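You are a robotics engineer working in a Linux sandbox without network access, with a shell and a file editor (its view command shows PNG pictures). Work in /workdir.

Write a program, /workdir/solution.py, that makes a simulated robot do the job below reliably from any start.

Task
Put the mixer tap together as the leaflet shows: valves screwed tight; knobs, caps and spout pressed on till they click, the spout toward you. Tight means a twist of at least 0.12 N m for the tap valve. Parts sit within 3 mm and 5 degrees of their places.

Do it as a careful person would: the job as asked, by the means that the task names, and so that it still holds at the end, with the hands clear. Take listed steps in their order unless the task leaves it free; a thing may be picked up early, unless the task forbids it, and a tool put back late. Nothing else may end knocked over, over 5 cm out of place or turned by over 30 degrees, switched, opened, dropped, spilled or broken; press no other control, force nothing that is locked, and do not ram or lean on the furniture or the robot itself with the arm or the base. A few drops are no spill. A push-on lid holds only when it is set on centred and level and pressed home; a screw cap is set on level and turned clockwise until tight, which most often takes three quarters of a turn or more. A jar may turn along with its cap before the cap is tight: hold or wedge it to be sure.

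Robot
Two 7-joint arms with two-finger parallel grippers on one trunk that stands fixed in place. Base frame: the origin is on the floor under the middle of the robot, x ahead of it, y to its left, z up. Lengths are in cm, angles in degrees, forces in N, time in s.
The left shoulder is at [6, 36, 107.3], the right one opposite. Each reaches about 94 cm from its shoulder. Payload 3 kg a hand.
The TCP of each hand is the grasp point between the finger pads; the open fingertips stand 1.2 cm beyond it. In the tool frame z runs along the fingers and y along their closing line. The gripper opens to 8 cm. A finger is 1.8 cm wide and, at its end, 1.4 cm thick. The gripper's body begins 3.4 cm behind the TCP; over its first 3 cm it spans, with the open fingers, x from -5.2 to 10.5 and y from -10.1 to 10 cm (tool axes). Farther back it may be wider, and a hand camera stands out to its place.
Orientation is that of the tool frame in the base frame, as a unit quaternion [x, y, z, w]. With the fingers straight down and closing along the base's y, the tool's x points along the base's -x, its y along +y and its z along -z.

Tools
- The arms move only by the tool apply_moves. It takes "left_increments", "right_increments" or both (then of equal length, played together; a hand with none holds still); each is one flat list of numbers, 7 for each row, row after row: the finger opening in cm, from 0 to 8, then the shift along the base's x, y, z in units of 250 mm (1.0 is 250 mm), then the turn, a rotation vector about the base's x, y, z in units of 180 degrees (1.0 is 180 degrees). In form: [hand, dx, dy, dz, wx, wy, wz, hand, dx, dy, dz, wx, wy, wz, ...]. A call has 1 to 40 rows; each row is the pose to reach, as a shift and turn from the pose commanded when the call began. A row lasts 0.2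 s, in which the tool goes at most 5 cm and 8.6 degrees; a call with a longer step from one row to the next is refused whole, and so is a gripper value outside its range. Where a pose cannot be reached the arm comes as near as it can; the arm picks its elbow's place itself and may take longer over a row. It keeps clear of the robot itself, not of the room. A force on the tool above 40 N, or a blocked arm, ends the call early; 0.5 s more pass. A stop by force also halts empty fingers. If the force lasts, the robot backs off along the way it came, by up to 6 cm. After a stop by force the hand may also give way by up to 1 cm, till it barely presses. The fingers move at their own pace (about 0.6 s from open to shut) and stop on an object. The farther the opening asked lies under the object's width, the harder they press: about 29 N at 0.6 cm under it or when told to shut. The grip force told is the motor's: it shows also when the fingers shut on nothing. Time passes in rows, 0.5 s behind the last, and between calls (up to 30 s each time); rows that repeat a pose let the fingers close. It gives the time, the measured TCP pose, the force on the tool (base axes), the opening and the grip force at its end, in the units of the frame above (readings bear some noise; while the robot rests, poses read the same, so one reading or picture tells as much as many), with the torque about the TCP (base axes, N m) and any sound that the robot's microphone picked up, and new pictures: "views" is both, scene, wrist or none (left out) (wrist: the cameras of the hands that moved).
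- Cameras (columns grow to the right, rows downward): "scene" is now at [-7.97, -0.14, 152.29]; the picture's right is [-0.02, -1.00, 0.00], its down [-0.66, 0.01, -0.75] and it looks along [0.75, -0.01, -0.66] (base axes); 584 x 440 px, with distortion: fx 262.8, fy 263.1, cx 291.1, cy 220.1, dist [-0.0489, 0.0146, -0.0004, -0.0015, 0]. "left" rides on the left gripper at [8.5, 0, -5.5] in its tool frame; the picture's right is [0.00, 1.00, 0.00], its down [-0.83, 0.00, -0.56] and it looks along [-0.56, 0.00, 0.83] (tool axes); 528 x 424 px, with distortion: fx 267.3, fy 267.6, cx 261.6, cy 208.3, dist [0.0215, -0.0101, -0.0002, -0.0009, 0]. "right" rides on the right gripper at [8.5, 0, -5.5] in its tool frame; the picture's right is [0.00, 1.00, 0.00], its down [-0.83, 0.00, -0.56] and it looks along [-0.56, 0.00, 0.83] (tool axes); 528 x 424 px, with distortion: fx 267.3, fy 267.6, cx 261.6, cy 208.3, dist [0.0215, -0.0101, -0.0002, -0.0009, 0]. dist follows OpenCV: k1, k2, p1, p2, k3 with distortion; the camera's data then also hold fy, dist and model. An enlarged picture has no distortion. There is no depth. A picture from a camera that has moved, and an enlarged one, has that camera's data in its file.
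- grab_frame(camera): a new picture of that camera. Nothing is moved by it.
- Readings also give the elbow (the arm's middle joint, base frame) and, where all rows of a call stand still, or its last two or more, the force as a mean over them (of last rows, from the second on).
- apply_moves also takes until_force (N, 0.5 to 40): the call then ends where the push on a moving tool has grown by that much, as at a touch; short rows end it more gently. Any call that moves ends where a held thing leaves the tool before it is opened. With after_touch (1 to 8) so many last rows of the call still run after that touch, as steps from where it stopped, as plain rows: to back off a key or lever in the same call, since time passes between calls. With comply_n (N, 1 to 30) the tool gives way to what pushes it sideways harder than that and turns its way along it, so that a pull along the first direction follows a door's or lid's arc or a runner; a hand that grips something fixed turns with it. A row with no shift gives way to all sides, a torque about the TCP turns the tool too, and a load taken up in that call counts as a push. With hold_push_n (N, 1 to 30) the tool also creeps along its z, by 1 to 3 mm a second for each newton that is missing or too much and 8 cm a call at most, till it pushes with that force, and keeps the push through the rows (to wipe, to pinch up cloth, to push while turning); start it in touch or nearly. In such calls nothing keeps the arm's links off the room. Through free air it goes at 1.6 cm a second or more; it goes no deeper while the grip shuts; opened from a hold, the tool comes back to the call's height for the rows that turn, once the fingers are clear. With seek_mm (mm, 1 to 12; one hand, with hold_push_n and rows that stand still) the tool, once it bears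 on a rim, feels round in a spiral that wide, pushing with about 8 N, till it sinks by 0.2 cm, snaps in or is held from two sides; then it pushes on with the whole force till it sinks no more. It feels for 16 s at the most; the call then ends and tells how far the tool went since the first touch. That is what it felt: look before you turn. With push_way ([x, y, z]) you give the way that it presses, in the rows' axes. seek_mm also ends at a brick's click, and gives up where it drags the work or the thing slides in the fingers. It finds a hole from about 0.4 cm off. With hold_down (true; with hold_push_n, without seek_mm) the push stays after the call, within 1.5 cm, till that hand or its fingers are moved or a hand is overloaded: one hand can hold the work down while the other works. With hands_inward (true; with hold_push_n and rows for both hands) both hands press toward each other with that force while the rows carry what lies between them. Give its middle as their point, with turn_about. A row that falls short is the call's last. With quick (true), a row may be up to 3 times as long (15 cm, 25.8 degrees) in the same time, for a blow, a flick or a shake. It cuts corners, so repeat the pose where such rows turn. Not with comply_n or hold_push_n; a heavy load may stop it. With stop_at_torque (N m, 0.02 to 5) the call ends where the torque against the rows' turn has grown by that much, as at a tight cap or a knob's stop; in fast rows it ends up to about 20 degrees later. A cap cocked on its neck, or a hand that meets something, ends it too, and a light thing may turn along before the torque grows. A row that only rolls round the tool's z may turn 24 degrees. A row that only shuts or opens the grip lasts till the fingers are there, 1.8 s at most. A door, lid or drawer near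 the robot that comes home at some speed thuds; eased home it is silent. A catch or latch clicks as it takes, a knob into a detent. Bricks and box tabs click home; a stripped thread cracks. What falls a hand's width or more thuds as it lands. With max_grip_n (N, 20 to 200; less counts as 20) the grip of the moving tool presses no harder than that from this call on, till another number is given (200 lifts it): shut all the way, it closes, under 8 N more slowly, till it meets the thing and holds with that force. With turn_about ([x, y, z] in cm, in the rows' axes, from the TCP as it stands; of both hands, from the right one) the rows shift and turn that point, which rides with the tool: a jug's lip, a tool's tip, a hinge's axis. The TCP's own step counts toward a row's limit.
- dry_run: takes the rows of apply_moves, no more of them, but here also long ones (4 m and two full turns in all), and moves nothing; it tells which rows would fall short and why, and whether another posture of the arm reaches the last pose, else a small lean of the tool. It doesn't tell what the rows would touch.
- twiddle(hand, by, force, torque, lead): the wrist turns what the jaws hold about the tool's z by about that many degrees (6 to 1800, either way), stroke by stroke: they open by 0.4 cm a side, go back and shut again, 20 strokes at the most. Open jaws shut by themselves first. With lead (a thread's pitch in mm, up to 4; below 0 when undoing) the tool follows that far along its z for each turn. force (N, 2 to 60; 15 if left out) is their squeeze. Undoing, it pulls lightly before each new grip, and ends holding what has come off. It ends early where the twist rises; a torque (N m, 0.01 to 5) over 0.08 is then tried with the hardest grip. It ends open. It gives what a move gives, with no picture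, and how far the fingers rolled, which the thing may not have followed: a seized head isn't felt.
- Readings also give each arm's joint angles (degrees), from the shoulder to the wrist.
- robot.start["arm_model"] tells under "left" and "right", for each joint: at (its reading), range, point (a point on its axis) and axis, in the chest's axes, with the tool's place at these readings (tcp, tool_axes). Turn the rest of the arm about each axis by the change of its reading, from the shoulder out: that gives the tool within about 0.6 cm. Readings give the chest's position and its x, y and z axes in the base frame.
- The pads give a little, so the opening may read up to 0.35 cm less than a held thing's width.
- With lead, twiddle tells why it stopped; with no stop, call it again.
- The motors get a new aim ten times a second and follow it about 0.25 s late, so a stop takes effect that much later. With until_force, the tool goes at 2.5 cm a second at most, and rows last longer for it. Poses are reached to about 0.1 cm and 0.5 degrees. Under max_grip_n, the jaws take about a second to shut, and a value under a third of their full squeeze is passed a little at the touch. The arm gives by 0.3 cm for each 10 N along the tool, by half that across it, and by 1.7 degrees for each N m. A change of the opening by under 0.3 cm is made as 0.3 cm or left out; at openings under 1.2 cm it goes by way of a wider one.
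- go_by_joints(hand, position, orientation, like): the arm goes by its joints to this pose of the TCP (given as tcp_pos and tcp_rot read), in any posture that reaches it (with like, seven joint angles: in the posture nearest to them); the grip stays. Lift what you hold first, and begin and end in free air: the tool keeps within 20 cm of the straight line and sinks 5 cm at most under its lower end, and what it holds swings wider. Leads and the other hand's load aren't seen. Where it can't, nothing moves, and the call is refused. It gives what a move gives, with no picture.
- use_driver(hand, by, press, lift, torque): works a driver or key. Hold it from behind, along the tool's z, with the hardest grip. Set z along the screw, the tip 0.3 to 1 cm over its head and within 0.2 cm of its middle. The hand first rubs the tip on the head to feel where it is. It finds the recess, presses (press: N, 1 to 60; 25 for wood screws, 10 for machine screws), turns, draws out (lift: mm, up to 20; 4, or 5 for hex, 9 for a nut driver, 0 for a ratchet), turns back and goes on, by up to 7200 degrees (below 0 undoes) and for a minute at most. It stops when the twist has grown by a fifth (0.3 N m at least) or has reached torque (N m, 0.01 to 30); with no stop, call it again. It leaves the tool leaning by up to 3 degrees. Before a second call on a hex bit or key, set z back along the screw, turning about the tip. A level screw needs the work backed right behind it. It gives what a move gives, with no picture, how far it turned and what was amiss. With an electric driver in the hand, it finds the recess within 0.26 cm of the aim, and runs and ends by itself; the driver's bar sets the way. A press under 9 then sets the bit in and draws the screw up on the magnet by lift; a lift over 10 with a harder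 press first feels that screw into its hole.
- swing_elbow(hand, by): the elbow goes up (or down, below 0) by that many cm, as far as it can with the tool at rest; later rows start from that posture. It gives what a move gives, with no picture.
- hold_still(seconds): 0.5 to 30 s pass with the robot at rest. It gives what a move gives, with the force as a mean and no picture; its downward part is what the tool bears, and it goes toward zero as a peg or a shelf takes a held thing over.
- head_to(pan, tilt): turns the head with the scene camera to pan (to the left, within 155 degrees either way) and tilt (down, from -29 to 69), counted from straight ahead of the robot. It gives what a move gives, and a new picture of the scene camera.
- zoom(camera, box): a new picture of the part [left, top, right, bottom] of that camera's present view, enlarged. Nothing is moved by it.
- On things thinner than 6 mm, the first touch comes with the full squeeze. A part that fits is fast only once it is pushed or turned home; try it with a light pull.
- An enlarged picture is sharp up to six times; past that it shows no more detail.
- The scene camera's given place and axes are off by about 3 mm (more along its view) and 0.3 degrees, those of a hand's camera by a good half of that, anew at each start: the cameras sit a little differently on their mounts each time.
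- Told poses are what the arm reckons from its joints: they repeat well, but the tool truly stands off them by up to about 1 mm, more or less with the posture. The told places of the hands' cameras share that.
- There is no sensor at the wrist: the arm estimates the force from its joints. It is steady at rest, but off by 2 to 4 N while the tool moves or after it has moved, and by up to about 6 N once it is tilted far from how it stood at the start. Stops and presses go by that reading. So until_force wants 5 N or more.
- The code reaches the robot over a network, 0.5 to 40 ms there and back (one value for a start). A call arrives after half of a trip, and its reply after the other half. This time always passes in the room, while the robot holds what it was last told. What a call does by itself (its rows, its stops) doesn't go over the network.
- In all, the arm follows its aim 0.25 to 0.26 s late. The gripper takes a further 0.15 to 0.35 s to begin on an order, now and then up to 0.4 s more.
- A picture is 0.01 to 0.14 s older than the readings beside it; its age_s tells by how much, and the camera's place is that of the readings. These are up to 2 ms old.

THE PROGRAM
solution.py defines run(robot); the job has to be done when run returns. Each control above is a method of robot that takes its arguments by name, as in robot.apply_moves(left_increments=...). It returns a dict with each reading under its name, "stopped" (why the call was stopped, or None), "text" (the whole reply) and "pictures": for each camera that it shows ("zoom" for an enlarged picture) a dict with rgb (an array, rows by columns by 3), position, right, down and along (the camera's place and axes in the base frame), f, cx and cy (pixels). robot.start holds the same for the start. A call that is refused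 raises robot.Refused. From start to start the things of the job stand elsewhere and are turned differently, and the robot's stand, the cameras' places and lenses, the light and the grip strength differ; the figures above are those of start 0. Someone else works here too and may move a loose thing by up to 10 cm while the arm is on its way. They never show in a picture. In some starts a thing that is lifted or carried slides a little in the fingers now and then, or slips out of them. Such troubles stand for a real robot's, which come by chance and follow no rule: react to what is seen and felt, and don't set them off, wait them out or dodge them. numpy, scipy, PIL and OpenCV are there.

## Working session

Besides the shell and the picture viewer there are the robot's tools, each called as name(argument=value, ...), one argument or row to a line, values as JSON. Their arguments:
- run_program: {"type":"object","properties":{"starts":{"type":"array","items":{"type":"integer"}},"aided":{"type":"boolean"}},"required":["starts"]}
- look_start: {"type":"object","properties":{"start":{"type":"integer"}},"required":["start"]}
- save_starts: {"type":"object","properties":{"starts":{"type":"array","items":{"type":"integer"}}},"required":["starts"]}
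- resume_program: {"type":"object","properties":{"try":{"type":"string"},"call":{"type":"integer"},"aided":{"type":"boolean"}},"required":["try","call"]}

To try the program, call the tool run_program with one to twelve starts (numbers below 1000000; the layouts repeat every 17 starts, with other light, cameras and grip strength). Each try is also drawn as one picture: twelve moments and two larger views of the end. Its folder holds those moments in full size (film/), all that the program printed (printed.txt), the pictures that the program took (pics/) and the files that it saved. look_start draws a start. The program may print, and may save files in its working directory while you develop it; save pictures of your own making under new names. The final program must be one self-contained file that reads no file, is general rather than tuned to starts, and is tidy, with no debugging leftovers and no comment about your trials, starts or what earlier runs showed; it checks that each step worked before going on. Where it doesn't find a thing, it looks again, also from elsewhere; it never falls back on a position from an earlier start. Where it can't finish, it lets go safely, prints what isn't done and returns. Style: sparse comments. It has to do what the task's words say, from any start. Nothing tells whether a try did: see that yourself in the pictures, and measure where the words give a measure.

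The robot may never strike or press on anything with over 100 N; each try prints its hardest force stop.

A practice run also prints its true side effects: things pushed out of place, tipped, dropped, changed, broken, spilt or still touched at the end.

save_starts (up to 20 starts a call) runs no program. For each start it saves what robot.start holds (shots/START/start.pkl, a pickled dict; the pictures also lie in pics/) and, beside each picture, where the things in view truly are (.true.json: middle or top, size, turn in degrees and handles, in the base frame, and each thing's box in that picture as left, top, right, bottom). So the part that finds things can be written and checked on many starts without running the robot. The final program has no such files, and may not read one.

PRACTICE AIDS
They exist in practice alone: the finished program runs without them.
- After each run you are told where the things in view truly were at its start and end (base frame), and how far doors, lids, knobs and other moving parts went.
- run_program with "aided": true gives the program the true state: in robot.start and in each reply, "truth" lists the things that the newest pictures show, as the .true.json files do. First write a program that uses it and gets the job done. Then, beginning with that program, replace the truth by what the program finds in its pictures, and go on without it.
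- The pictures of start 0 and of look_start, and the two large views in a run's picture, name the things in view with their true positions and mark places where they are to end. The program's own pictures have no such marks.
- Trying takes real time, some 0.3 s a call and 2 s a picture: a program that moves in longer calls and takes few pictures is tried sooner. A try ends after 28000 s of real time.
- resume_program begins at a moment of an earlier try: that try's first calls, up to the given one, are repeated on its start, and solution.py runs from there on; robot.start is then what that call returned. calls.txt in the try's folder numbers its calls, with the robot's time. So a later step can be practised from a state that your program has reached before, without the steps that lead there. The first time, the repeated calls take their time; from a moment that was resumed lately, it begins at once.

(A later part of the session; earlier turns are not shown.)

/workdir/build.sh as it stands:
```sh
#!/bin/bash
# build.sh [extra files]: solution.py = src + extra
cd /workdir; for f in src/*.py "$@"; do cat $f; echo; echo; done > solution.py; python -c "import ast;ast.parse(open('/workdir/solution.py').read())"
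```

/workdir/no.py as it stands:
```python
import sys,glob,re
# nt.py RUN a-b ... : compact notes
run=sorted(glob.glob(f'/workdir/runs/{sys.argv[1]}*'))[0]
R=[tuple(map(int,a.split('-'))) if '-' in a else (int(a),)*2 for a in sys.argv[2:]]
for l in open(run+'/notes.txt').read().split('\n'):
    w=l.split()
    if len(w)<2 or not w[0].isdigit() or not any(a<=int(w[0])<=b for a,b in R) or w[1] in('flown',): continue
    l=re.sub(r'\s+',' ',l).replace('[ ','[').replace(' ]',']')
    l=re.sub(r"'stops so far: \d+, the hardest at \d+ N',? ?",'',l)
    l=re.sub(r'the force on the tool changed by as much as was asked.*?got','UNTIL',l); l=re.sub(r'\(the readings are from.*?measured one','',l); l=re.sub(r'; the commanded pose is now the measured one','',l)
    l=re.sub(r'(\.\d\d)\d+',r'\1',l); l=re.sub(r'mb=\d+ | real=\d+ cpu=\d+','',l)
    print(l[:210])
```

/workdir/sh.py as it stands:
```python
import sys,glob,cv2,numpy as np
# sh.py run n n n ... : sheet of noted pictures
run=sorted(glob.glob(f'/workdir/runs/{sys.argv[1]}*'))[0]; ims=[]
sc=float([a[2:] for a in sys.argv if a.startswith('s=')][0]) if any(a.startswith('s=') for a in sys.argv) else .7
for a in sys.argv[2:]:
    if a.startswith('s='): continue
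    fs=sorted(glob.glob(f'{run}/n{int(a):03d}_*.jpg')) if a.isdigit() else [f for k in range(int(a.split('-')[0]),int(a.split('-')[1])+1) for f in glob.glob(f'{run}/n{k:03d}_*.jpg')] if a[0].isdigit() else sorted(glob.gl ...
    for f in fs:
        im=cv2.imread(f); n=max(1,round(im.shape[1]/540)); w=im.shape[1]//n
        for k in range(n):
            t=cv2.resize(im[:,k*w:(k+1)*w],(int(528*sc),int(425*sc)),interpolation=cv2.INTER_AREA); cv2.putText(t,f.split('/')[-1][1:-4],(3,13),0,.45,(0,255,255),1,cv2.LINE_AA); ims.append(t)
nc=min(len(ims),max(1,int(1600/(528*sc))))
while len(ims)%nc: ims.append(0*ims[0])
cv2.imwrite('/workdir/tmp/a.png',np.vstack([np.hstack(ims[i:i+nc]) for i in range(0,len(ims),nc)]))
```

```bash
cd /workdir && cat src/60_bench.py src/70_plan.py
```

```text
# ---------------------------------------------------------------- the bench

# A part's post, and its foot's height over the post's shoulder: clear of all, the lowest and the highest at
# which it is let go, and in the end.
Step = namedtuple("Step", "kind post clear low high home")

STEPS = [Step(INSERT, 0, 0.3, -0.6, -0.1, -4.0), Step(COLLAR, 0, 0.3, -4.0, -2.4, -4.2),
         *(Step(JUMPER, side, 0.3, -1.0, -0.3, -1.2) for side in (1, -1)),
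         *(Step(SEAL, side, 1.7, 0.33, 0.6, 0) for side in (1, -1)), Step(RING, 0, 0.3, 0.1, 0.6, 0),
         *(Step(VALVE, side, 1.7, -0.1, 0.35, -0.3) for side in (1, -1)),
         *(Step(SHROUD, side, 4.2, -1.65, -0.8, -1.75) for side in (1, -1)),
         *(Step(KNOB, side, 4.2, 2.6, 3.05, 2.65) for side in (1, -1)),
         Step(RED_CAP, 1, 5.75, 5.25, 5.58, 5.2), Step(BLUE_CAP, -1, 5.75, 5.25, 5.58, 5.2),
         Step(SPOUT, 0, 0.4, -1.65, -1.2, -1.72)]


def slab(length, width, top, corner=0.0):
    pts = grid(length, width, 0, step=0.25)
    beyond = np.maximum(np.abs(pts[:, :2]) - [length - corner, width - corner], 0)
    return pts[np.linalg.norm(beyond, axis=1) <= corner + 0.01] + top * Z


POSTS = {1: SIDE_POST, 0: CENTRE_POST, -1: SIDE_POST}
TAP_SKIN = np.vstack([slab(4.75, 11.5, BOARD), slab(2.5, 10.25, BODY, 2.5)])
RACK_SKIN = np.vstack([slab(11, 4.5, RACK) - 7.6 * X, slab(7, 0.5, RIDGE) - 10 * X, slab(2.25, 2.25, SOCKET, 2.25)])


class Thing:
    """A part, which is held, fitted by a step, or else loose. Its pose is None while it isn't known."""

    def __init__(self, kind):
        self.kind = kind
        self.pose = self.held = self.step = None
        self.rough = self.sighted = False
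        self.misses, self.blocked = 0, []

    @property
    def loose(self):
        return self.held is None and self.step is None

    @property
    def middle(self):
        return self.pose.apply(self.kind.middle)

    def blocks(self, tool):
        """How often the hand has failed to get down to the thing in much this pose."""
        return sum(norm(tool.p - b.p) < 2 and min(norm(tool.r - b.r), norm(tool.r - b.r @ turn(Z, 180))) < 0.6
                   for b in self.blocked)


class Bench:
    """What is known to stand on the table."""

    def __init__(self, tap):
        self.tap, self.table = tap, tap.p[2]
        self.things = [Thing(kind) for kind in KIT]
        self.rack = None
        self.clutter = Relief(self.table)
        self.spots, self.places = (tap.apply(grid(23, 45, 0, step=step)) for step in (0.39, 2))

    def post(self, side):
        return self.tap @ Pose(seat(side))

    def goal(self, step, height):
        """A part's pose on its post; the spout's outlet points to the side of the dots."""
        return self.post(step.post) @ Pose(height * Z, turn(Z, 180))

    def standing(self, without=None):
        return [t for t in self.things if t is not without and t.held is None and t.pose is not None]

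    def missing(self):
        return [t for t in self.things if t.loose and t.pose is None]

    def stack(self, side):
        return [t for t in self.things if t.step and t.step.post == side]

    def points(self, without=None, post=None):
        pts = [self.tap.apply(TAP_SKIN)] + [self.post(s).apply(POSTS[s].skin()) for s in POSTS if s != post]
        pts += [t.pose.apply(t.kind.skin) for t in self.standing(without) if t not in self.stack(post)]
        return np.vstack(pts + ([self.rack.apply(RACK_SKIN)] if self.rack else []))

    def relief(self, without=None, post=None):
        relief = Relief(self.table)
        relief.heights[:] = self.clutter.heights
        relief.add(self.points(without, post))
        return relief

    def screens(self, point, without=None):
        """The things that may hide what lies at the point."""
        near = [t for t in self.standing(without) if norm((t.middle - point)[:2]) < 12]
        return [(self.tap, TAP)] + [(t.pose, t.kind.shape) for t in near]

    def release_height(self, step, grip):
        """How low the part can be brought before the hand meets what is on the post."""
        shoulder = self.post(step.post).p[2]
        rims = np.vstack([POSTS[step.post].profile] +
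                         [t.kind.shape.profile + [0, t.pose.p[2] - shoulder] for t in self.stack(step.post)])
        pts = grip.pose.apply(Gripper(1.3 if step.kind.soft else grip.width).skin())
        over = np.linalg.norm(pts[:, None, :2], axis=2) < rims[:, 0] + 0.15
        margin = np.where(np.arange(len(pts)) < len(pts) - len(PALM_SKIN), 0.06, 0.4)
        return max(step.low, ((rims[:, 1] - (pts[:, 2] - margin)[:, None])[over]).max(initial=-99))

    def levels(self):
        """Spots on the table, and on the tops that a falling part may come to rest on."""
        board = grid(4.3, 11, 0, step=0.39)
        tops = [board[np.abs(board[:, 0]) > 2.7] + BOARD * Z, grid(2, 9, 0, step=0.39) + BODY * Z]
        rack = [self.rack.apply(grid(11, 4.3, 0, step=0.39) + [-7.6, 0, RACK])] if self.rack else []
        return [self.spots] + [self.tap.apply(top) for top in tops] + rack

    def sightings(self, view, fallen):
        """Places at which the view may show missing things, as (merit, kind, pose), the best first."""
        view.screens.append((self.tap, TAP))
        kinds = dict.fromkeys(t.kind for t in self.missing())
        found = [(merit, kind, pose) for kind in kinds for merit, pose in find_parts(view, kind, self.levels(), fallen)]
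        return sorted(found, key=lambda f: -f[0])

    def claimant(self, kind, pose):
        """The missing thing that a part at this pose would be, unless another is known to be there."""
        for thing in self.standing():
            apart = 3.4 if thing.kind.colour == kind.colour == "grey" and SPOUT not in (kind, thing.kind) else 1.4
            if norm(thing.middle - pose.apply(kind.middle)) < apart:
                return None
        return next((t for t in self.missing() if t.kind is kind), None)

    def align_rack(self):
        """The spout stands at one end of the rack and points away from the rings."""
        spout = self.things[-1]
        if spout.loose and spout.pose and upright(spout.pose) and spout.pose.p[2] < self.table + 2:
            rings = [t.pose.p for t in self.standing() if t.kind.shape is O_RING and t.loose
                     and t.pose.p[2] > self.table + 1.8 and norm((t.pose.p - spout.pose.p)[:2]) < 17]
            way = spout.pose.p - np.mean(rings, 0) if rings else spout.pose.r[:, 0]
            self.rack = Pose([*spout.pose.p[:2], self.table], turn(Z, bearing(way)))
            if angle(spout.pose.r[:, 0], self.rack.r[:, 0]) > 20:
                spout.pose = self.rack @ Pose(SOCKET_FLOOR * Z, turn(Y, 2))
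            for ring in [t for t in self.things if t.kind.shape is O_RING and self.on_rack(t)]:
                ring.pose = Pose(ring.pose.p, swing(Z, ring.pose.axis) @ self.rack.r)

    def on_rack(self, thing):
        if not (self.rack and thing.loose and thing.pose):
            return False
        x, y, z = self.rack.local(thing.pose.p)
        if thing.kind is SPOUT:
            return abs(x) < 4 and abs(y) < 2 and z > 1 and upright(thing.pose)
        return thing.kind.shape is O_RING and -19 < x < 0 and abs(y) < 2 and z > 1.9 and thing.pose.axis[2] > 0.99

    def over_ridge(self, thing, tool):
        """Whether jaws that close on a racked ring reach over the ridge that it lies on."""
        return (thing.kind.shape is O_RING and self.on_rack(thing)
                and abs(tool.r[:, 1] @ self.rack.r[:, 0]) > (0.12 if thing.kind.soft else 0.6))

    def shift_rack(self, shift):
        for thing in [t for t in self.things if self.on_rack(t)]:
            thing.pose += shift
        self.rack += shift

    def free_spots(self, without, count):
        """Bare places on the table between the robot and the tap, where a part may be set down."""
        relief = self.relief(without)
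        spots = self.tap.apply(grid(15, 30, 0, step=1.5))
        gaps = relief.gap(spots[:, None] + np.vstack([circle(2), circle(4, 20)]) + 0.1 * Z)
        cost = np.maximum(np.hypot(spots[:, 0], np.abs(spots[:, 1]) + 36), 70) + 8 * (3 - gaps)
        chosen = []
        for spot in spots[np.argsort(cost)][np.sort(cost) < 110]:
            if len(chosen) < count and all(norm(spot - other) > 7 for other in chosen):
                chosen.append(spot)
        return chosen
# ---------------------------------------------------------------- planning

Way = namedtuple("Way", "cost action hand grip tool")
HOVER, ASTRIDE = 6.0, 5.6
RELAY, HAND_OVER, HOPELESS = 8.0, 12.0, 90.0


def cheapest(ways):
    return min(ways, key=lambda way: way.cost, default=Way(np.inf, None, None, None, None))


class Planner:
    """Chooses the hands, grips and detours that bring one thing to its place."""

    def __init__(self, bench, hands, step, thing):
        self.bench, self.hands, self.step, self.thing, self.kind = bench, hands, step, thing, step.kind
        self.here, self.there = bench.relief(thing), bench.relief(thing, step.post)
        self.fits, self.spared = {}, {}

    def ways(self, action, hand, grip, poses, relief, hover=HOVER):
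        """For each pose of the part the best way to have it there with this grip."""
        turns = spins(self.kind, poses[0])
        tools = [pose @ spin @ grip.pose for pose in poses for spin in turns]
        slack = 0.3 * Z * leaning(self.kind, poses[0])
        cost = hand.rate([tool + slack for tool in tools], grip.wide, relief, hover)
        if poses[0] is self.thing.pose:
            cost += [8 * self.bench.over_ridge(self.thing, tool) + 20 * self.thing.blocks(tool) for tool in tools]
        eyes = np.array([tool.apply(CAMERA.p) + hover * Z for tool in tools])
        aims = np.repeat([pose.apply(self.kind.middle) for pose in poses], len(turns), axis=0)
        sights = aims[:, None] + np.linspace(0.2, 0.8, 15)[:, None] * (eyes - aims)[:, None]
        cost = (cost + 6 * (relief.gap(sights) < 0.5)).reshape(len(poses), -1)
        return [Way(row.min(), action, hand, grip, tools[i * len(turns) + row.argmin()]) for i, row in enumerate(cost)]

    def direct(self, hand, grip):
        if (hand, grip) not in self.fits:
            height, way = self.bench.release_height(self.step, grip), cheapest([])
            if height <= self.step.high and grip.tilt <= {VALVE: 8, SPOUT: 85, INSERT: 85}.get(self.kind, 50):
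                goal = self.bench.goal(self.step, height)
                way = self.ways("fit", hand, grip, [goal], self.there, self.step.clear + 2.5 - height)[0]
            self.fits[hand, grip] = way._replace(cost=way.cost + grip.cost)
        return self.fits[hand, grip]

    def handed(self, hand, grip):
        other, ways = self.hands[hand is self.hands[0]], []
        for second in top_grips(self.kind):
            cost = HAND_OVER + self.direct(other, second).cost
            for a in (0,) if self.kind is SPOUT else (0, 90, 180, 270) if cost < HOPELESS else ():
                spun = Grip(self.kind, Pose(0 * Z, turn(Z, a)) @ second.pose)
                gap = hand_gap(grip, spun)
                if gap > 0.1:
                    ways.append(Way(cost + cramp(gap), "hand over", other, spun, None))
        return cheapest(ways)

    def finish(self, hand, grip):
        if grip.rough:
            return cheapest([])
        way = self.direct(hand, grip)
        return way if way.cost < HAND_OVER else cheapest([way, self.handed(hand, grip)])

    def takes(self, poses):
        """For each pose, all ways to pick the part up there."""
        columns = [self.ways("pick", hand, grip, poses, self.here)
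                   for hand in self.hands for grip in grips_on(self.kind, poses[0])]
        return [[way._replace(cost=way.cost + way.grip.cost) for way in row if way.cost < HOPELESS]
                for row in zip(*columns)]

    def awkward(self, hand, tries):
        """Cost, tool pose and opening for rows of heading, tilt, roll, shifts along x and y, and depth."""
        kind, pose = self.kind, self.thing.pose
        skin = pose.apply(kind.skin[::5])
        floor, height = skin[:, 2].min(), np.ptp(skin[:, 2])
        lowest, highest = (kind.tips, max(kind.tips, height - 0.6)) if upright(pose) else (0.15, 0.3)
        tools, penalties = [], []
        for way, tilt, roll, ahead, side, share in tries:
            askew = 90 if abs(pose.axis[2]) > 0.94 else angle(heading(way + 90), pose.axis * [1, 1, 0])
            askew = min(askew, 180 - askew)
            centre = pose.apply(kind.middle if askew < 15 or kind is not VALVE else 1.4 * Z)
            tool = from_above(lowest + share * (highest - lowest), tilt)
            ahead *= 0.45 if abs(tilt) < 15 or ahead * tilt < 0 else 0.15
            side *= (3.6 - kind.shape.radius) * (upright(pose) and height < 1.5 * kind.shape.radius)
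            tools.append(Pose([*centre[:2], floor], turn(Z, way)) @
                         (about(tool, tool.p, turn(X, roll)) + [ahead, side, 0]))
            penalties.append(abs(tilt) / 14 + abs(roll) / 2.5 + 8 * abs(ahead) + 2.5 * abs(side) +
                             1.5 * share * (highest - lowest) +
                             np.interp(askew, [10, 16, 44, 52, 90], [6, 200, 200, 5, 0]))
        pos, rot = np.array([t.p for t in tools]), np.array([t.r for t in tools])
        local = (skin - pos[:, None]) @ rot
        between = (np.abs(local[..., 0]) < 1.6) & (local[..., 2] < 1.8)
        openings = 2 * np.where(between, np.abs(local[..., 1]), 0).max(1) + 0.8
        room = np.concatenate([self.here.room(pos[k], rot[k], FINE_SKIN + openings[k, None, None] / 2 * FINE_SPREAD)
                               for k in np.array_split(np.arange(len(pos)), len(pos) // 30)])
        beyond = np.maximum(hand.arm.overreach(pos, rot), 0) + np.maximum(openings - 8, 0)
        return cramp(room) + penalties + 100 * beyond, tools, openings

    def wedged(self, hand):
        """Searches at random for a way to a part that the usual grips can't get at."""
        if norm((self.thing.middle - hand.arm.shoulder)[:2]) > 92:
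            return cheapest([])
        random = np.random.default_rng(0)
        low, high = np.array([[-20, -50, -12, -1, -1, 0], [380, 50, 12, 1, 1, 1]])
        tries = random.uniform(low, high, (900, 6))
        for spread in (0.1, 0.07, 0.05, 0.04, 0.03, 0.02, 0.01, 0):
            cost, tools, openings = self.awkward(hand, tries)
            best = np.argsort(cost)[:80]
            if spread < 0.06:
                cost[best] += np.minimum(hand.rate([tools[i] for i in best], 0, self.here, arm_only=True), 150)
                best = best[np.argsort(cost[best])]
            tries = np.repeat(tries[best[:20]], 15, axis=0)
            noise = spread * random.normal(size=tries.shape) * (np.arange(len(tries)) % 15 > 0)[:, None]
            tries = np.clip(tries + noise * (high - low) * [0.5, 1, 2, 3, 2, 2], low, high)
        tool, rough = tools[best[0]], not upright(self.thing.pose)
        held = tool.inverse() @ self.thing.pose
        grip = Grip(self.kind, (held if rough else centred(self.kind, held)).inverse(), 4, rough)
        grip.wide = openings[best[0]]
        note("wedged", hand.name, cost[best[0]], tries[0], openings[best[0]])
        return Way(cost[best[0]] + grip.cost, "pick", hand, grip, tool)

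    def picks(self):
        ways = self.takes([self.thing.pose])[0]
        if cheapest(ways).cost > 14 and self.kind not in (SEAL, RING, SPOUT):
            ways += [self.wedged(hand) for hand in self.hands]
        return sorted((way for way in ways if way.cost < HOPELESS), key=lambda way: way.cost)

    def spares(self, rest):
        """Poses in which the part may be set down on the way, and the cost from each of them on."""
        if self.kind is SPOUT:
            poses = [self.bench.goal(self.step, -1.56) @ Pose(0 * Z, turn(Z, a)) for a in range(0, 360, 30)]
        else:
            poses = [resting(self.kind, r) + spot for spot in self.bench.free_spots(self.thing, 10)
                     for r in turned(rest, 45)]
        return poses, [min((way.cost + self.finish(way.hand, way.grip).cost for way in row), default=np.inf)
                       for row in (self.takes(poses) if poses else [])]

    def relayed(self, hand, grip):
        rest = self.kind.usual_rest
        if abs(grip.tilt - angle(rest.axis, Z)) > 50 or grip.rough:
            rest = self.kind.rest_near(angle(self.thing.pose.axis, Z))
        if rest not in self.spared:
            self.spared[rest] = self.spares(rest)
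        poses, costs = self.spared[rest]
        if not poses:
            return cheapest([])
        lowest = (poses[0] @ grip.pose).apply(Gripper(grip.wide).skin()[:-len(PALM_SKIN)])[:, 2].min()
        lift = max(0, self.bench.table + 0.03 - lowest) * Z
        ways = self.ways("set down", hand, grip, [pose + lift for pose in poses], self.here)
        return cheapest(way._replace(cost=way.cost + RELAY + cost) for way, cost in zip(ways, costs))

    def needless(self, cost):
        return cost < RELAY + 4 + HAND_OVER * (not upright(self.thing.pose))

    def onward(self, hand, grip):
        """What to do next with the part in this hand."""
        way = self.finish(hand, grip)
        return way if self.needless(way.cost) else cheapest([way, self.relayed(hand, grip)])

    def begin(self, follows=None):
        """How to pick the part up, with the cost of all that follows."""
        best, picks = cheapest([]), self.picks()
        for follow in follows or (self.finish, self.relayed):
            for way in picks:
                if way.cost < best.cost:
                    best = cheapest([best, way._replace(cost=way.cost + follow(way.hand, way.grip).cost)])
            if self.needless(best.cost):
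                break
        return best

    def astride(self, middle, direction):
        """The best way to have the open jaws on either side of a ring, closing along a direction."""
        ways = []
        for hand, grip in itertools.product(self.hands, top_grips(self.kind)):
            offsets = np.array([0, 15, -15, 30, -30] * 2)
            tools = [Pose(middle, turn(Z, bearing(direction) + a)) @ grip.pose for a in offsets + np.repeat([90, -90], 5)]
            cost = hand.rate(tools, ASTRIDE, self.there) + np.abs(offsets) / 5 + grip.cost
            ways.append(Way(cost.min(), "nudge", hand, grip, tools[cost.argmin()]))
        return cheapest(ways)

    def meetings(self, giver, way):
        """Poses of the giving hand, low over bare table, at which the other can take the part; the best first."""
        held, taker = giver.load.held, way.hand
        heights = (20, 26) if self.kind is SPOUT else (12, 17, 22)
        tries = list(itertools.product(self.bench.free_spots(self.thing, 5), heights, (60, 90, 120, -60, -90, -120),
                                       (-85, -60, -45, 45, 60, 85), (0,) if self.kind is VALVE else (0, 45, -45, 90)))
        tools = [Pose(spot + height * Z, turn(Z, yaw) @ turn(Y, tilt) @ DOWN @ turn(Z, roll))
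                 for spot, height, yaw, tilt, roll in tries]
        takes = [tool @ held @ way.grip.pose for tool in tools]
        cost = giver.rate(tools, giver.opening + 2, self.here, 0) + taker.rate(takes, way.grip.wide, self.here, 0)
        order = [i for i in np.argsort(cost)[:60] if cost[i] < HOPELESS]
        if not order:
            return []
        links = [hand.arm.links(hand.arm.solve(np.array([poses[i].p for i in order]),
                                               np.array([poses[i].r for i in order]))[0])[:, :6]
                 for hand, poses in ((giver, tools), (taker, takes))]
        apart = np.linalg.norm(links[0][:, :, None] - links[1][:, None], axis=3).min((1, 2))
        cost = cost[order] + 2 * np.maximum(28 - apart, 0) + [tools[i].p[2] / 10 for i in order]
        return [tools[order[i]] for i in np.argsort(cost)]
```

```bash
cd /workdir; ./build.sh && python -m pyflakes solution.py 2>&1 | head
```

```text
python3.13: No module named pyflakes
```

run_program(
  starts=[25,60,38,41,44,45],
  aided=true,
)

```text
start 25: the program ran to its end; ended at 1066 s after 469 calls; force stops 0; side effects: none; picture: runs/047_start25/film.png
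truly, at the start (base frame, cm): valve seal middle [61.1, -34.2, 76.4], turned 179.0 degrees; valve seal middle [66.1, -34.3, 76.4], turned 179.0 degrees; spout ring middle [71.1, -34.3, 76.4], turned 179.0 degrees; spout collar middle [58.3, -11.6, 74.6], turned 160.0 degrees; flow insert middle [74.6, 21.2, 74.8], turned -151.0 degrees; washer jumper middle [81.6, 13.5, 75.4], turned -175.0 degrees; valve shroud middle [88.2, 8.6, 76.1], turned 31.0 degrees; washer jumper middle [68.5, -11.8, 75.4], turned 102.0 degrees; valve shroud middle [65.9, -4.9, 76.1], turned -112.0 degrees; tap valve middle [67.3, 24.8, 75.1], turned 115.0 degrees; tap knob middle [89.0, 23.5, 75.5], turned 6.0 degrees; red index cap middle [58.6, 28.6, 74.8], turned -81.0 degrees; tap valve middle [61.0, -24.9, 75.1], turned -54.0 degrees; tap knob middle [72.2, 15.4, 75.5], turned -106.0 degrees; blue index cap middle [89.3, -10.0, 74.8], turned -38.0 degrees; swan-neck spout middle [80.4, -34.5, 83.1], turned 89.0 degrees
truly, at the end (base frame, cm): spout ring middle [76.0, -5.0, 84.0], turned 168.0 degrees; spout collar middle [76.0, -5.1, 80.2], turned 168.0 degrees; flow insert middle [76.0, -5.0, 80.6], turned 180.0 degrees; washer jumper middle [76.0, 2.5, 81.6], turned 169.0 degrees; valve shroud middle [76.0, -12.7, 81.7], turned 45.0 degrees; washer jumper middle [75.9, -12.6, 81.6], turned 103.0 degrees; valve shroud middle [76.0, 2.5, 81.7], turned -142.0 degrees; tap valve middle [76.0, -12.6, 83.3], turned 91.0 degrees; tap knob middle [76.0, -12.6, 85.5], turned -70.0 degrees; red index cap middle [76.0, 2.6, 87.3], turned -107.0 degrees; tap valve middle [76.0, 2.6, 83.3], turned -112.0 degrees; tap knob middle [76.0, 2.6, 85.5], turned -106.0 degrees; blue index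 cap middle [76.0, -12.6, 87.3], turned -24.0 degrees; swan-neck spout middle [71.7, -5.0, 90.0], turned -90.0 degrees; battery middle [61.0, 64.2, 76.5], turned 180.0 degrees; igniter button cap middle [61.0, 55.6, 75.6], turned 180.0 degrees
Trying again: the red index cap is no longer where it was.
The tap is assembled.

start 60: the program ran to its end; ended at 1177 s after 508 calls; force stops 0; side effects: none; picture: runs/047_start60/film.png
truly, at the start (base frame, cm): valve seal middle [71.8, -36.2, 76.4], turned 177.0 degrees; valve seal middle [76.8, -36.4, 76.4], turned 177.0 degrees; spout ring middle [81.8, -36.7, 76.4], turned 177.0 degrees; spout collar middle [60.1, -20.3, 74.6], turned 59.0 degrees; flow insert middle [63.4, -13.4, 74.8], turned -61.0 degrees; washer jumper middle [59.2, 4.9, 75.4], turned 29.0 degrees; valve shroud middle [75.4, 15.8, 76.1], turned -143.0 degrees; washer jumper middle [61.0, -35.9, 75.4], turned 126.0 degrees; valve shroud middle [83.8, -21.3, 76.1], turned -160.0 degrees; tap valve middle [64.1, 24.0, 75.1], turned -35.0 degrees; tap knob middle [86.3, -4.2, 75.5], turned 67.0 degrees; red index cap middle [60.1, 16.2, 74.8], turned -169.0 degrees; tap valve middle [69.1, 1.0, 75.3], turned 32.0 degrees; tap knob middle [67.4, 16.9, 75.5], turned 72.0 degrees; blue index cap middle [64.6, -7.1, 74.8], turned 86.0 degrees; swan-neck spout middle [91.1, -37.1, 83.1], turned 87.0 degrees
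truly, at the end (base frame, cm): spout ring middle [76.0, -5.0, 84.0], turned 168.0 degrees; spout collar middle [76.0, -5.1, 80.2], turned 50.0 degrees; flow insert middle [76.0, -5.0, 80.6], turned -30.0 degrees; washer jumper middle [76.0, 2.6, 81.6], turned 30.0 degrees; valve shroud middle [76.0, 2.6, 81.7], turned -158.0 degrees; valve shroud middle [76.0, -12.7, 81.7], turned -115.0 degrees; tap valve middle [76.0, 2.6, 83.3], turned 154.0 degrees; tap knob middle [76.0, -12.6, 85.6], turned 61.0 degrees; red index cap middle [76.0, 2.6, 87.3], turned -169.0 degrees; tap valve middle [76.0, -12.6, 83.3], turned 138.0 degrees; tap knob middle [76.0, 2.6, 85.6], turned 27.0 degrees; blue index cap middle [76.0, -12.6, 87.3], turned 72.0 degrees; swan-neck spout middle [71.7, -5.2, 90.0], turned -88.0 degrees; battery middle [61.0, 64.2, 76.5], turned 180.0 degrees; igniter button cap middle [61.0, 55.6, 75.6], turned 180.0 degrees; hob knob middle [61.2, 45.2, 75.2], turned -110.0 degrees
Trying again: the jaws didn't close on the spout collar.
Trying again: the spout collar is no longer where it was.
The tap is assembled.

start 38: the program ran to its end; ended at 1133 s after 473 calls; force stops 0; side effects: none; picture: runs/047_start38/film.png
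truly, at the start (base frame, cm): valve seal middle [75.8, -24.3, 76.4], turned 171.0 degrees; valve seal middle [80.7, -25.1, 76.4], turned 171.0 degrees; spout ring middle [85.7, -25.9, 76.4], turned 171.0 degrees; spout collar middle [73.5, 21.7, 74.6], turned -116.0 degrees; flow insert middle [79.8, 24.4, 74.8], turned -170.0 degrees; washer jumper middle [84.6, -8.0, 75.4], turned -14.0 degrees; valve shroud middle [80.5, 18.6, 76.1], turned -92.0 degrees; washer jumper middle [72.8, -14.3, 75.4], turned 174.0 degrees; valve shroud middle [88.5, 10.2, 76.1], turned -9.0 degrees; tap valve middle [84.5, 30.5, 75.1], turned -117.0 degrees; tap knob middle [62.8, 13.4, 75.5], turned 17.0 degrees; red index cap middle [65.2, 24.0, 74.8], turned -82.0 degrees; tap valve middle [67.7, 2.6, 75.1], turned 134.0 degrees; tap knob middle [69.8, 30.6, 75.5], turned 42.0 degrees; blue index cap middle [78.3, -11.2, 74.8], turned -15.0 degrees; swan-neck spout middle [94.8, -27.4, 83.1], turned 81.0 degrees
truly, at the end (base frame, cm): spout ring middle [76.0, 5.0, 84.0], turned -165.0 degrees; spout collar middle [76.0, 5.0, 80.2], turned -131.0 degrees; flow insert middle [76.0, 4.9, 80.6], turned 175.0 degrees; washer jumper middle [76.0, -2.6, 81.6], turned -14.0 degrees; valve shroud middle [76.0, 12.5, 81.7], turned -93.0 degrees; washer jumper middle [76.0, 12.6, 81.6], turned -172.0 degrees; valve shroud middle [76.0, -2.6, 81.7], turned 36.0 degrees; tap valve middle [76.0, -2.6, 83.3], turned 74.0 degrees; tap knob middle [76.0, -2.6, 85.5], turned -43.0 degrees; red index cap middle [76.0, 12.6, 87.4], turned -82.0 degrees; tap valve middle [76.0, 12.6, 83.3], turned -108.0 degrees; tap knob middle [76.0, 12.6, 85.5], turned 56.0 degrees; blue index cap middle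 [76.0, -2.6, 87.3], turned -15.0 degrees; swan-neck spout middle [71.7, 5.0, 90.0], turned -90.0 degrees; igniter button cap middle [61.0, 65.6, 75.6], turned 180.0 degrees; hob knob middle [61.2, 55.2, 75.2], turned -110.0 degrees
The tap is assembled.

start 41: the program ran to its end; ended at 1101 s after 437 calls; force stops 0; side effects: none; picture: runs/047_start41/film.png
truly, at the start (base frame, cm): valve seal middle [65.8, -21.3, 76.4], turned 166.0 degrees; valve seal middle [70.6, -22.4, 76.4], turned 166.0 degrees; spout ring middle [75.5, -23.6, 76.4], turned 166.0 degrees; spout collar middle [68.2, -11.0, 74.6], turned 11.0 degrees; flow insert middle [68.0, 33.9, 74.8], turned 31.0 degrees; washer jumper middle [61.6, 33.2, 75.4], turned -77.0 degrees; valve shroud middle [81.8, 19.4, 76.1], turned 1.0 degrees; washer jumper middle [84.4, -1.3, 75.4], turned -11.0 degrees; valve shroud middle [57.9, -28.2, 76.1], turned 169.0 degrees; tap valve middle [60.8, 44.5, 75.1], turned -41.0 degrees; tap knob middle [75.2, 29.6, 75.5], turned 140.0 degrees; red index cap middle [66.8, 8.0, 74.8], turned 108.0 degrees; tap valve middle [78.3, -11.6, 75.1], turned 77.0 degrees; tap knob middle [64.4, 0.8, 75.5], turned 59.0 degrees; blue index cap middle [87.2, -8.9, 74.8], turned 11.0 degrees; swan-neck spout middle [84.5, -25.8, 83.1], turned 76.0 degrees
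truly, at the end (base frame, cm): valve seal middle [76.0, 12.6, 81.6], turned -133.0 degrees; valve seal middle [76.0, -2.6, 81.6], turned 135.0 degrees; spout ring middle [76.0, 5.0, 84.0], turned -153.0 degrees; spout collar middle [76.0, 5.0, 80.2], turned 27.0 degrees; flow insert middle [76.1, 5.0, 80.6], turned 16.0 degrees; washer jumper middle [76.0, 12.5, 81.6], turned -91.0 degrees; valve shroud middle [76.0, 12.6, 81.7], turned 1.0 degrees; washer jumper middle [76.1, -2.6, 81.6], turned -5.0 degrees; valve shroud middle [76.0, -2.6, 81.7], turned -176.0 degrees; tap valve middle [76.0, -2.6, 83.3], turned 106.0 degrees; tap knob middle [76.0, 12.6, 85.5], turned 124.0 degrees; red index cap middle [76.0, 12.6, 87.4], turned 108.0 degrees; tap valve middle [76.0, 12.6, 83.3], turned -166.0 degrees; tap knob middle [76.0, -2.6, 85.6], turned 74.0 degrees; blue index cap middle [88.8, -1.0, 74.8], turned -6.0 degrees; swan-neck spout middle [84.5, -25.8, 83.1], turned 76.0 degrees
Trying again: the jaws didn't close on the blue index cap.
Trying again: the blue index cap is no longer where it was.
Trying again: the blue index cap can't be got at.
Trying again: the blue index cap can't be got at.
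Trying again: the blue index cap can't be got at.
Trying again: the blue index cap can't be got at.
Trying again: the blue index cap can't be got at.
Stopped: the blue index cap can't be got at.
Not fitted: blue index cap, swan-neck spout.

start 44: the program ran to its end; ended at 1148 s after 498 calls; force stops 0; side effects: mixer spout on the floor; picture: runs/047_start44/film.png
truly, at the start (base frame, cm): valve seal middle [46.3, -1.9, 76.4], turned 138.0 degrees; valve seal middle [50.0, -5.3, 76.4], turned 138.0 degrees; spout ring middle [53.7, -8.7, 76.4], turned 138.0 degrees; spout collar middle [76.5, 14.6, 74.6], turned 13.0 degrees; flow insert middle [55.8, 26.5, 74.8], turned 175.0 degrees; washer jumper middle [67.3, 36.2, 75.4], turned -167.0 degrees; valve shroud middle [71.2, 47.9, 76.1], turned -10.0 degrees; washer jumper middle [65.6, 6.5, 75.4], turned 166.0 degrees; valve shroud middle [52.1, 6.7, 76.1], turned 95.0 degrees; tap valve middle [83.5, 28.8, 75.1], turned 119.0 degrees; tap knob middle [92.2, 34.3, 75.5], turned -56.0 degrees; red index cap middle [58.6, 32.3, 74.8], turned -79.0 degrees; tap valve middle [62.4, 0.9, 75.1], turned 79.0 degrees; tap knob middle [81.8, 41.0, 75.5], turned 131.0 degrees; blue index cap middle [31.1, 6.5, 74.8], turned 55.0 degrees; swan-neck spout middle [60.6, -14.9, 83.1], turned 48.0 degrees
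truly, at the end (base frame, cm): valve seal middle [59.0, 15.1, 81.6], turned -180.0 degrees; valve seal middle [69.7, 25.9, 81.6], turned 180.0 degrees; spout ring middle [64.3, 20.6, 84.0], turned 175.0 degrees; spout collar middle [64.4, 20.4, 80.2], turned 102.0 degrees; flow insert middle [64.4, 20.5, 80.6], turned 175.0 degrees; washer jumper middle [69.7, 25.8, 81.6], turned 178.0 degrees; valve shroud middle [69.8, 25.9, 81.7], turned -24.0 degrees; washer jumper middle [59.0, 15.1, 81.6], turned -179.0 degrees; valve shroud middle [59.0, 15.2, 81.7], turned 96.0 degrees; tap valve middle [59.0, 15.1, 83.3], turned 177.0 degrees; tap knob middle [59.0, 15.1, 85.5], turned -27.0 degrees; red index cap middle [69.7, 25.9, 87.3], turned -79.0 degrees; tap valve middle [69.7, 25.9, 83.3], turned -104.0 degrees; tap knob middle [69.7, 25.9, 85.5], turned 131.0 degrees; blue index cap middle [59.0, 15.1, 87.3], turned 10.0 degrees; swan-neck spout middle [55.2, -10.3, 1.2], turned 112.0 degrees
Trying again: the swan-neck spout has turned in the hand.
Trying again: the swan-neck spout didn't click.
Trying again: the swan-neck spout didn't click.
Trying again: the swan-neck spout didn't click.
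Trying again: the swan-neck spout didn't click.
Stopped: the swan-neck spout didn't click.
Not fitted: swan-neck spout.

start 45: the program ran to its end; ended at 1108 s after 473 calls; force stops 1, the hardest at 40 N; side effects: none; picture: runs/047_start45/film.png
truly, at the start (base frame, cm): valve seal middle [62.0, -24.4, 76.4], turned -171.0 degrees; valve seal middle [67.0, -23.6, 76.4], turned -171.0 degrees; spout ring middle [71.9, -22.9, 76.4], turned -171.0 degrees; spout collar middle [61.6, -7.5, 74.6], turned -95.0 degrees; flow insert middle [68.4, -10.4, 74.8], turned -55.0 degrees; washer jumper middle [62.8, 15.6, 75.4], turned 13.0 degrees; valve shroud middle [87.8, 20.1, 76.1], turned 152.0 degrees; washer jumper middle [67.4, 8.6, 75.4], turned 75.0 degrees; valve shroud middle [83.0, 5.4, 76.1], turned -69.0 degrees; tap valve middle [61.8, 32.4, 75.1], turned -79.0 degrees; tap knob middle [78.6, 24.6, 75.5], turned -176.0 degrees; red index cap middle [63.5, 20.2, 74.8], turned 68.0 degrees; tap valve middle [61.6, 4.4, 75.1], turned -38.0 degrees; tap knob middle [71.8, 35.1, 75.5], turned -140.0 degrees; blue index cap middle [85.3, -1.4, 74.8], turned -44.0 degrees; swan-neck spout middle [81.1, -21.5, 83.1], turned 99.0 degrees
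truly, at the end (base frame, cm): spout ring middle [76.0, 4.9, 84.0], turned -152.0 degrees; spout collar middle [76.0, 5.0, 80.2], turned -79.0 degrees; flow insert middle [76.0, 5.0, 80.6], turned -40.0 degrees; washer jumper middle [76.0, 12.5, 81.6], turned 13.0 degrees; valve shroud middle [76.0, -2.6, 81.7], turned 107.0 degrees; washer jumper middle [76.0, -2.6, 81.6], turned 75.0 degrees; valve shroud middle [76.0, 12.6, 81.7], turned -57.0 degrees; tap valve middle [76.0, -2.6, 83.3], turned 106.0 degrees; tap knob middle [76.0, 12.6, 85.6], turned 169.0 degrees; red index cap middle [76.0, 12.6, 87.4], turned 53.0 degrees; tap valve middle [76.0, 12.6, 83.3], turned -87.0 degrees; tap knob middle [76.0, -2.6, 85.5], turned -170.0 degrees; blue index cap middle [76.0, -2.6, 87.3], turned 11.0 degrees; swan-neck spout middle [71.7, 4.9, 90.0], turned -89.0 degrees; igniter button cap middle [61.0, 65.6, 75.6], turned 180.0 degrees; hob knob middle [61.2, 55.2, 75.2], turned -110.0 degrees
The tap is assembled.
```

```bash
cd /workdir; cat an.py; python an.py 047 | cut -c1-220
```

```text
import sys,glob,re,numpy as np
def short(l):
    l=re.sub(r"'stops so far: \d+, the hardest at \d+ N',? ?",'',l); l=re.sub(r'the force on the tool changed by as much as was asked.*?got','UNTIL',l)
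    l=re.sub(r'\(the readings are from.*?measured one|; the commanded pose is now the measured one|mb=\d+ | real=\d+ cpu=\d+| q=\[.*?\]','',l); l=re.sub(r"\[.stopped in row.*?['\"]\] (?=\[)",'',l) if ' event ' in l else l
    return re.sub(r'(\.\d\d)\d+',r'\1',l)[:150]
# an.py RUN[_startN] : anomalies in notes
for run in sorted(f for a in sys.argv[1:] for f in glob.glob(f'/workdir/runs/{a}*')):
    try: L=open(run+'/notes.txt').read().split('\n')
    except: continue
    out=[]; last=''
    for l in L:
        w=l.split()
        if len(w)<2: continue
        k=w[1]; l=re.sub(r'\s+',' ',l).replace('[ ','[').replace(' ]',']')
        m=re.search(r'TRUE d\[(.*?)\]',l); d=np.array(m.group(1).split(),float) if m else np.zeros(3)
        f=re.findall(r' (-?\d\.\d+) ',l); bad=False
        if k in('TROUBLE','travel','replan','aside','fallen','undo',"nudge","pull") or k=="event" and "snap" not in l and "rose to" not in l: bad=True
        if k=="plan": last=l; bad=float((re.search(r" (\d+\.\d+) ",l) or [0,99])[1])>25
        if k=='tap': bad=float(w[2])<.33
        if k in('sight','after'): bad=float(f[0])<.3 or abs(d).max()>.33
        if k=='in': bad=abs(d).max()>.33 or ('stopped' in l and not any(x in last for x in('knob','spout 1','neck','cap','tap valve')))
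        if k=='held': bad=abs(d).max()>.4
        if k in('mark','offer'): bad=float(w[2])<.3
        if k=='feel': bad=True
        if k=='rack': bad=float(w[2])>.15 or float(w[3])<.3
        if k=='green': bad=float(w[2])<.8
        if k=='seated': bad=w[2]!='True' or w[3]!='True' or (w[4]!='True' and any(x in last for x in('knob','neck','cap')))
        if k=='twiddle': bad='stopped' in l and 'rose to' not in l
        if bad: out.append('  '+short(l))
    print(run.split('/')[-1],last[-60:]); print('\n'.join(out))
047_start25 right', 0.0, False) q=[0, -7] mb=567 t=1012 real=978 cpu=191
  30 feel right 0.0 0.25 -0.02 [-1.4 -2.7 5.4] 74.0
  35 feel left 0.0 0.25 -0.05 [-2. 1. 4.1] 73.97
  39 aside blue index cap 14.78
  71 held spout collar 4.4 [0.01 0. 1.47] 0.14 [0.18 -0. 1.47] [0.00 -0. -1.] 0.57 [0.00 0.00 1.89] [-0.00 -0. -1.] TRUE d[0.12 0.13 -0.45] tilt 0 x [-0
  158 plan tap valve 25.91 ('left', 108.0, False) t=587
  214 event left apply_moves stopped in row 3 (left hand): it sank and bears again, or is held from two sides ['the left tool went since the first touch
  236 sight red index cap 0.04 [57.55 29.53 74.02] [-0.77 0.84 -0.] [0. 0. 1.] TRUE d[3.95 -6.13 0.03] tilt 0
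  237 TROUBLE the red index cap is no longer where it was
  242 fallen red index cap 0.51 [62.00 22.41 74.80] 0.0 TRUE d[-0.01 0.08 -0.01] tilt 0
  276 rack 0.12 0.28
047_start38 eft', 0.0, False) q=[0, -16] mb=555 t=1069 real=1128 cpu=239
  30 feel right 0.0 0.25 -0.11 [-2.2 -1.4 4.4] 73.95
  31 feel right 0.0 0.5 -0.11 [-10.3 -5.3 10.5] 73.95
  36 feel left 0.0 0.25 -0.04 [-1.2 1.1 2.4] 74.02
  42 aside tap valve 33.78
  271 rack 0.16 0.43
  291 after swan-neck spout 0.43 1.0 [-0.07 0.01 -2.01] [-0.00 -0.00 1.] TRUE d[0.27 0.09 0.35] tilt 0
047_start41  index cap inf None q=[1, 0] mb=629 t=1069 real=1126 cpu=270
  29 feel right 0.0 0.25 -0.02 [0.3 0.3 5.8] 74.01
  34 feel left 0.0 0.25 -0.06 [-1.6 1. 4.5] 73.97
  40 aside blue index cap 14.71
  50 TROUBLE the jaws didn't close on the blue index cap
  51 aside blue index cap 14.15
  52 sight blue index cap 0.00 [86.26 -7.83 73.97] [-0.83 1.10 -0.] [-0. 0. 1.] TRUE d[2.54 6.83 0.07] tilt 0
  53 TROUBLE the blue index cap is no longer where it was
  64 fallen blue index cap 0.46 [88.78 -1.07 74.94] 0.74 TRUE d[0.01 0.08 -0.14] tilt 0
  99 in ["stopped in row 4 (left hand): UNTIL"] [0.04 -0.04 0.04] -1.0 [-1.7 1.1 -0.9] TRUE d[-0.05 -0.15 -0.05] tilt 0
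  105 plan washer jumper 43.29 ('right', 19.13, False) t=345
  179 plan tap valve 36.22 ('left', 110.25, True) t=650
  285 plan blue index cap inf None t=1069
  286 TROUBLE the blue index cap can't be got at
  289 plan blue index cap inf None t=1069
  290 TROUBLE the blue index cap can't be got at
  293 plan blue index cap inf None t=1069
  294 TROUBLE the blue index cap can't be got at
  297 plan blue index cap inf None t=1069
  298 TROUBLE the blue index cap can't be got at
  301 plan blue index cap inf None t=1069
  302 TROUBLE the blue index cap can't be got at
  305 plan blue index cap inf None t=1069
  306 TROUBLE the blue index cap can't be got at
047_start44 'left', 45.0, False) q=[0, 24] mb=638 t=993 real=974 cpu=189
  30 feel right 0.0 0.25 0.04 [-0.7 -0.6 5.1] 74.01
  35 feel left 0.0 0.25 0.04 [-2.6 0.6 8.] 74.01
  41 aside tap valve 32.89
  187 in ["stopped in row 18 (left hand): UNTIL"] [0.03 0.02 -1.52] -1.65 [-1.8 1.4 2.9] TRUE d[-0.05 -0.09 -0.07] tilt 0
  217 event left apply_moves stopped in row 3 (left hand): it sank and bears again, or is held from two sides ['the left tool went since the first touch
  272 sight swan-neck spout 0.54 [57.19 -12.20 75.16] [-0.04 -0.38 -0.00] [0.05 -0.02 0.99] TRUE d[-0.29 0.39 0.42] tilt 2
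  275 rack -1.0 -1.0
  277 held swan-neck spout 1.77 [-5.70 0. 5.95] 0.46 [-5.76 -0.00 5.95] [0.70 0.00 -0.71] 0.52 [-4.56 -0.00 8.01] [0.48 0.00 -0.87] TRUE d[0.25 -0.44 0.
  279 TROUBLE the swan-neck spout has turned in the hand
  283 mark 0.0 [0. 0. 0.]
  284 in [] [-0.00 -0.02 -1.70] -1.65 [-0.1 -0.4 2.2] TRUE d[0.51 -0.68 0.49] tilt 17
  288 pull False [-0.05 0.01 0.02] [1.6 -0.4 9.9]
  289 TROUBLE the swan-neck spout didn't click
  291 held swan-neck spout 1.77 [-4.44 0. 8.55] 0.58 [-4.33 0.00 8.55] [0.47 0.00 -0.88] 0.54 [-3.65 0.00 9.07] [0.41 0.00 -0.91] TRUE d[0.55 -0.68 0.44
  292 mark 0.0 [0. 0. 0.]
  293 in [] [0.01 0.06 -1.63] -1.65 [-0.6 0. 2.1] TRUE d[0.52 -0.65 0.4] tilt 17
  297 pull False [-0.06 0.03 0.02] [2.1 0.8 9.4]
  298 TROUBLE the swan-neck spout didn't click
  300 held swan-neck spout 1.77 [-4.33 0. 8.55] 0.52 [-4.17 0.00 8.55] [0.47 0.00 -0.88] 0.51 [-3.12 0.00 9.60] [0.35 0.00 -0.93] TRUE d[0.71 -0.77 0.29
  301 mark 0.0 [0. 0. 0.]
  302 in [] [-0.07 -0.03 -1.64] -1.65 [-1.3 -0.2 2.3] TRUE d[0.69 -0.76 0.34] tilt 18
  306 pull False [-0.08 0.02 0.04] [0.4 -0.3 11.3]
  307 TROUBLE the swan-neck spout didn't click
  309 held swan-neck spout 1.77 [-4.17 0. 8.55] 0.50 [-4.01 0.00 8.55] [0.46 0.00 -0.88] 0.54 [-3.21 0.00 9.58] [0.35 0.00 -0.93] TRUE d[0.8 -0.86 0.22]
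  310 mark 0.0 [0. 0. 0.]
  311 in [] [0.00 0.05 -1.71] -1.65 [1.7 -0.3 1.6] TRUE d[0.72 -0.84 0.21] tilt 18
  315 pull False [-0.06 0.01 0.02] [2.2 0.3 9.1]
  316 TROUBLE the swan-neck spout didn't click
  318 held swan-neck spout 1.77 [-4.01 0. 8.55] 0.45 [-3.9 0.00 8.55] [0.46 0.00 -0.88] 0.52 [-3.22 -0.00 9.64] [0.31 -0.00 -0.94] TRUE d[0.83 -0.89 0.2
  320 mark 0.0 [0. 0. 0.]
  321 in [] [0.06 0.03 -1.71] -1.65 [0.4 -0.5 2.9] TRUE d[0.63 -0.72 0.43] tilt 28
  325 pull False [-0.01 -0.01 0.02] [5.4 -4.1 10.8]
  326 TROUBLE the swan-neck spout didn't click
  327 event left apply_moves None ['heard: thud'] [32.57 9.91 84.21] 2.18
047_start45 9999999981, False) q=[0, -1] mb=630 t=1055 real=1087 cpu=219
  25 feel right 0.0 0.25 0.07 [-2.8 -1.8 6.5] 74.02
  30 feel left 0.0 0.25 0.02 [0.2 0.7 4.8] 73.97
  38 aside valve shroud 22.35
  47 aside blue index cap 63.76
  116 event left apply_moves stopped in row 1 (left hand): the force on the tool passed its limit at 40 N  [61.16 12.68 75.19] 3.84
  277 rack 0.21 0.56
047_start60 9999999981, False) q=[0, -1] mb=628 t=1126 real=1139 cpu=222
  32 feel right 0.0 0.25 -0.11 [-1.4 0.1 5.1] 73.92
  33 feel right 0.0 0.5 -0.11 [-7.9 -2.1 12.5] 73.92
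  38 feel left 0.0 0.25 -0.05 [-0.9 0.8 3.5] 73.98
  44 aside tap valve 34.23
  51 aside tap valve 33.67
  52 sight tap valve 0.26 [66.89 0.01 75.79] [-0.13 0.09 0.00] [0.85 0.40 -0.31] TRUE d[0.28 0.07 0.21] tilt 98
  59 aside tap knob 21.64
  84 TROUBLE the jaws didn't close on the spout collar
  86 sight spout collar 0.01 [61.10 -21.34 74.06] [1.10 -0.97 0.00] [0. 0. 1.] TRUE d[-1.11 -6.15 -0.12] tilt 0
  87 TROUBLE the spout collar is no longer where it was
  92 fallen spout collar 0.57 [59.97 -27.56 74.75] 0.0 TRUE d[0.02 0.06 -0.15] tilt 0
  308 sight swan-neck spout 0.50 [86.42 -36.97 75.22] [0.04 -0.06 -0.00] [0.06 0.00 0.99] TRUE d[-0.16 0.18 0.37] tilt 2
```

```bash
cd /workdir && python no.py 047_start44 269-292 | cut -c1-300; python sh.py 047_start44 272-283 291 s=.6
```

```text
270 fly left True 3.0 [-34. -30. -0. 142. -0. 68. 1.] [43. 12. -0. 117. -1. 9. -178.]
272 sight swan-neck spout 0.54 [57.19 -12.20 75.16] [-0.04 -0.38 -0.00] [0.05 -0.02 0.99] TRUE d[-0.29 0.39 0.42] tilt 2
273 down [0.01 -0.09 0.00] 3.0 [-3.3 0.5 2.9] False
274 grip 1.77 1.95 38.9
275 rack -1.0 -1.0
276 onward fit 0.68
277 held swan-neck spout 1.77 [-5.70 0. 5.95] 0.46 [-5.76 -0.00 5.95] [0.70 0.00 -0.71] 0.52 [-4.56 -0.00 8.01] [0.48 0.00 -0.87] TRUE d[0.25 -0.44 0.21] tilt 1 x [-0.50 0.49 0.70]
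278 slid [-1.61 1.58 -0.65]
279 TROUBLE the swan-neck spout has turned in the hand
280 onward fit 0.03
281 held swan-neck spout 1.77 [-4.56 0. 8.01] 0.43 [-4.68 -0.00 8.01] [0.48 0. -0.87] 0.57 [-4.44 -0.00 8.55] [0.47 0. -0.87] TRUE d[0.23 -0.33 0.14] tilt 17 x [-0.61 0.62 0.48]
282 slid [-0.26 0.26 -0.41]
283 mark 0.0 [0. 0. 0.]
284 in [] [-0.00 -0.02 -1.70] -1.65 [-0.1 -0.4 2.2] TRUE d[0.51 -0.68 0.49] tilt 17
285 press 18 [] [64.51 20.39 90.22] [-2.1 0.7 17.1]
286 press 26 [] [64.55 20.37 90.21] [-2.4 1.6 23.4]
287 press 30 [] [64.6 20.38 90.19] [-3.6 1. 29.3]
288 pull False [-0.05 0.01 0.02] [1.6 -0.4 9.9]
289 TROUBLE the swan-neck spout didn't click
290 onward fit 0.02
291 held swan-neck spout 1.77 [-4.44 0. 8.55] 0.58 [-4.33 0.00 8.55] [0.47 0.00 -0.88] 0.54 [-3.65 0.00 9.07] [0.41 0.00 -0.91] TRUE d[0.55 -0.68 0.44] tilt 17 x [-0.62 0.62 0.47]
292 mark 0.0 [0. 0. 0.]
```

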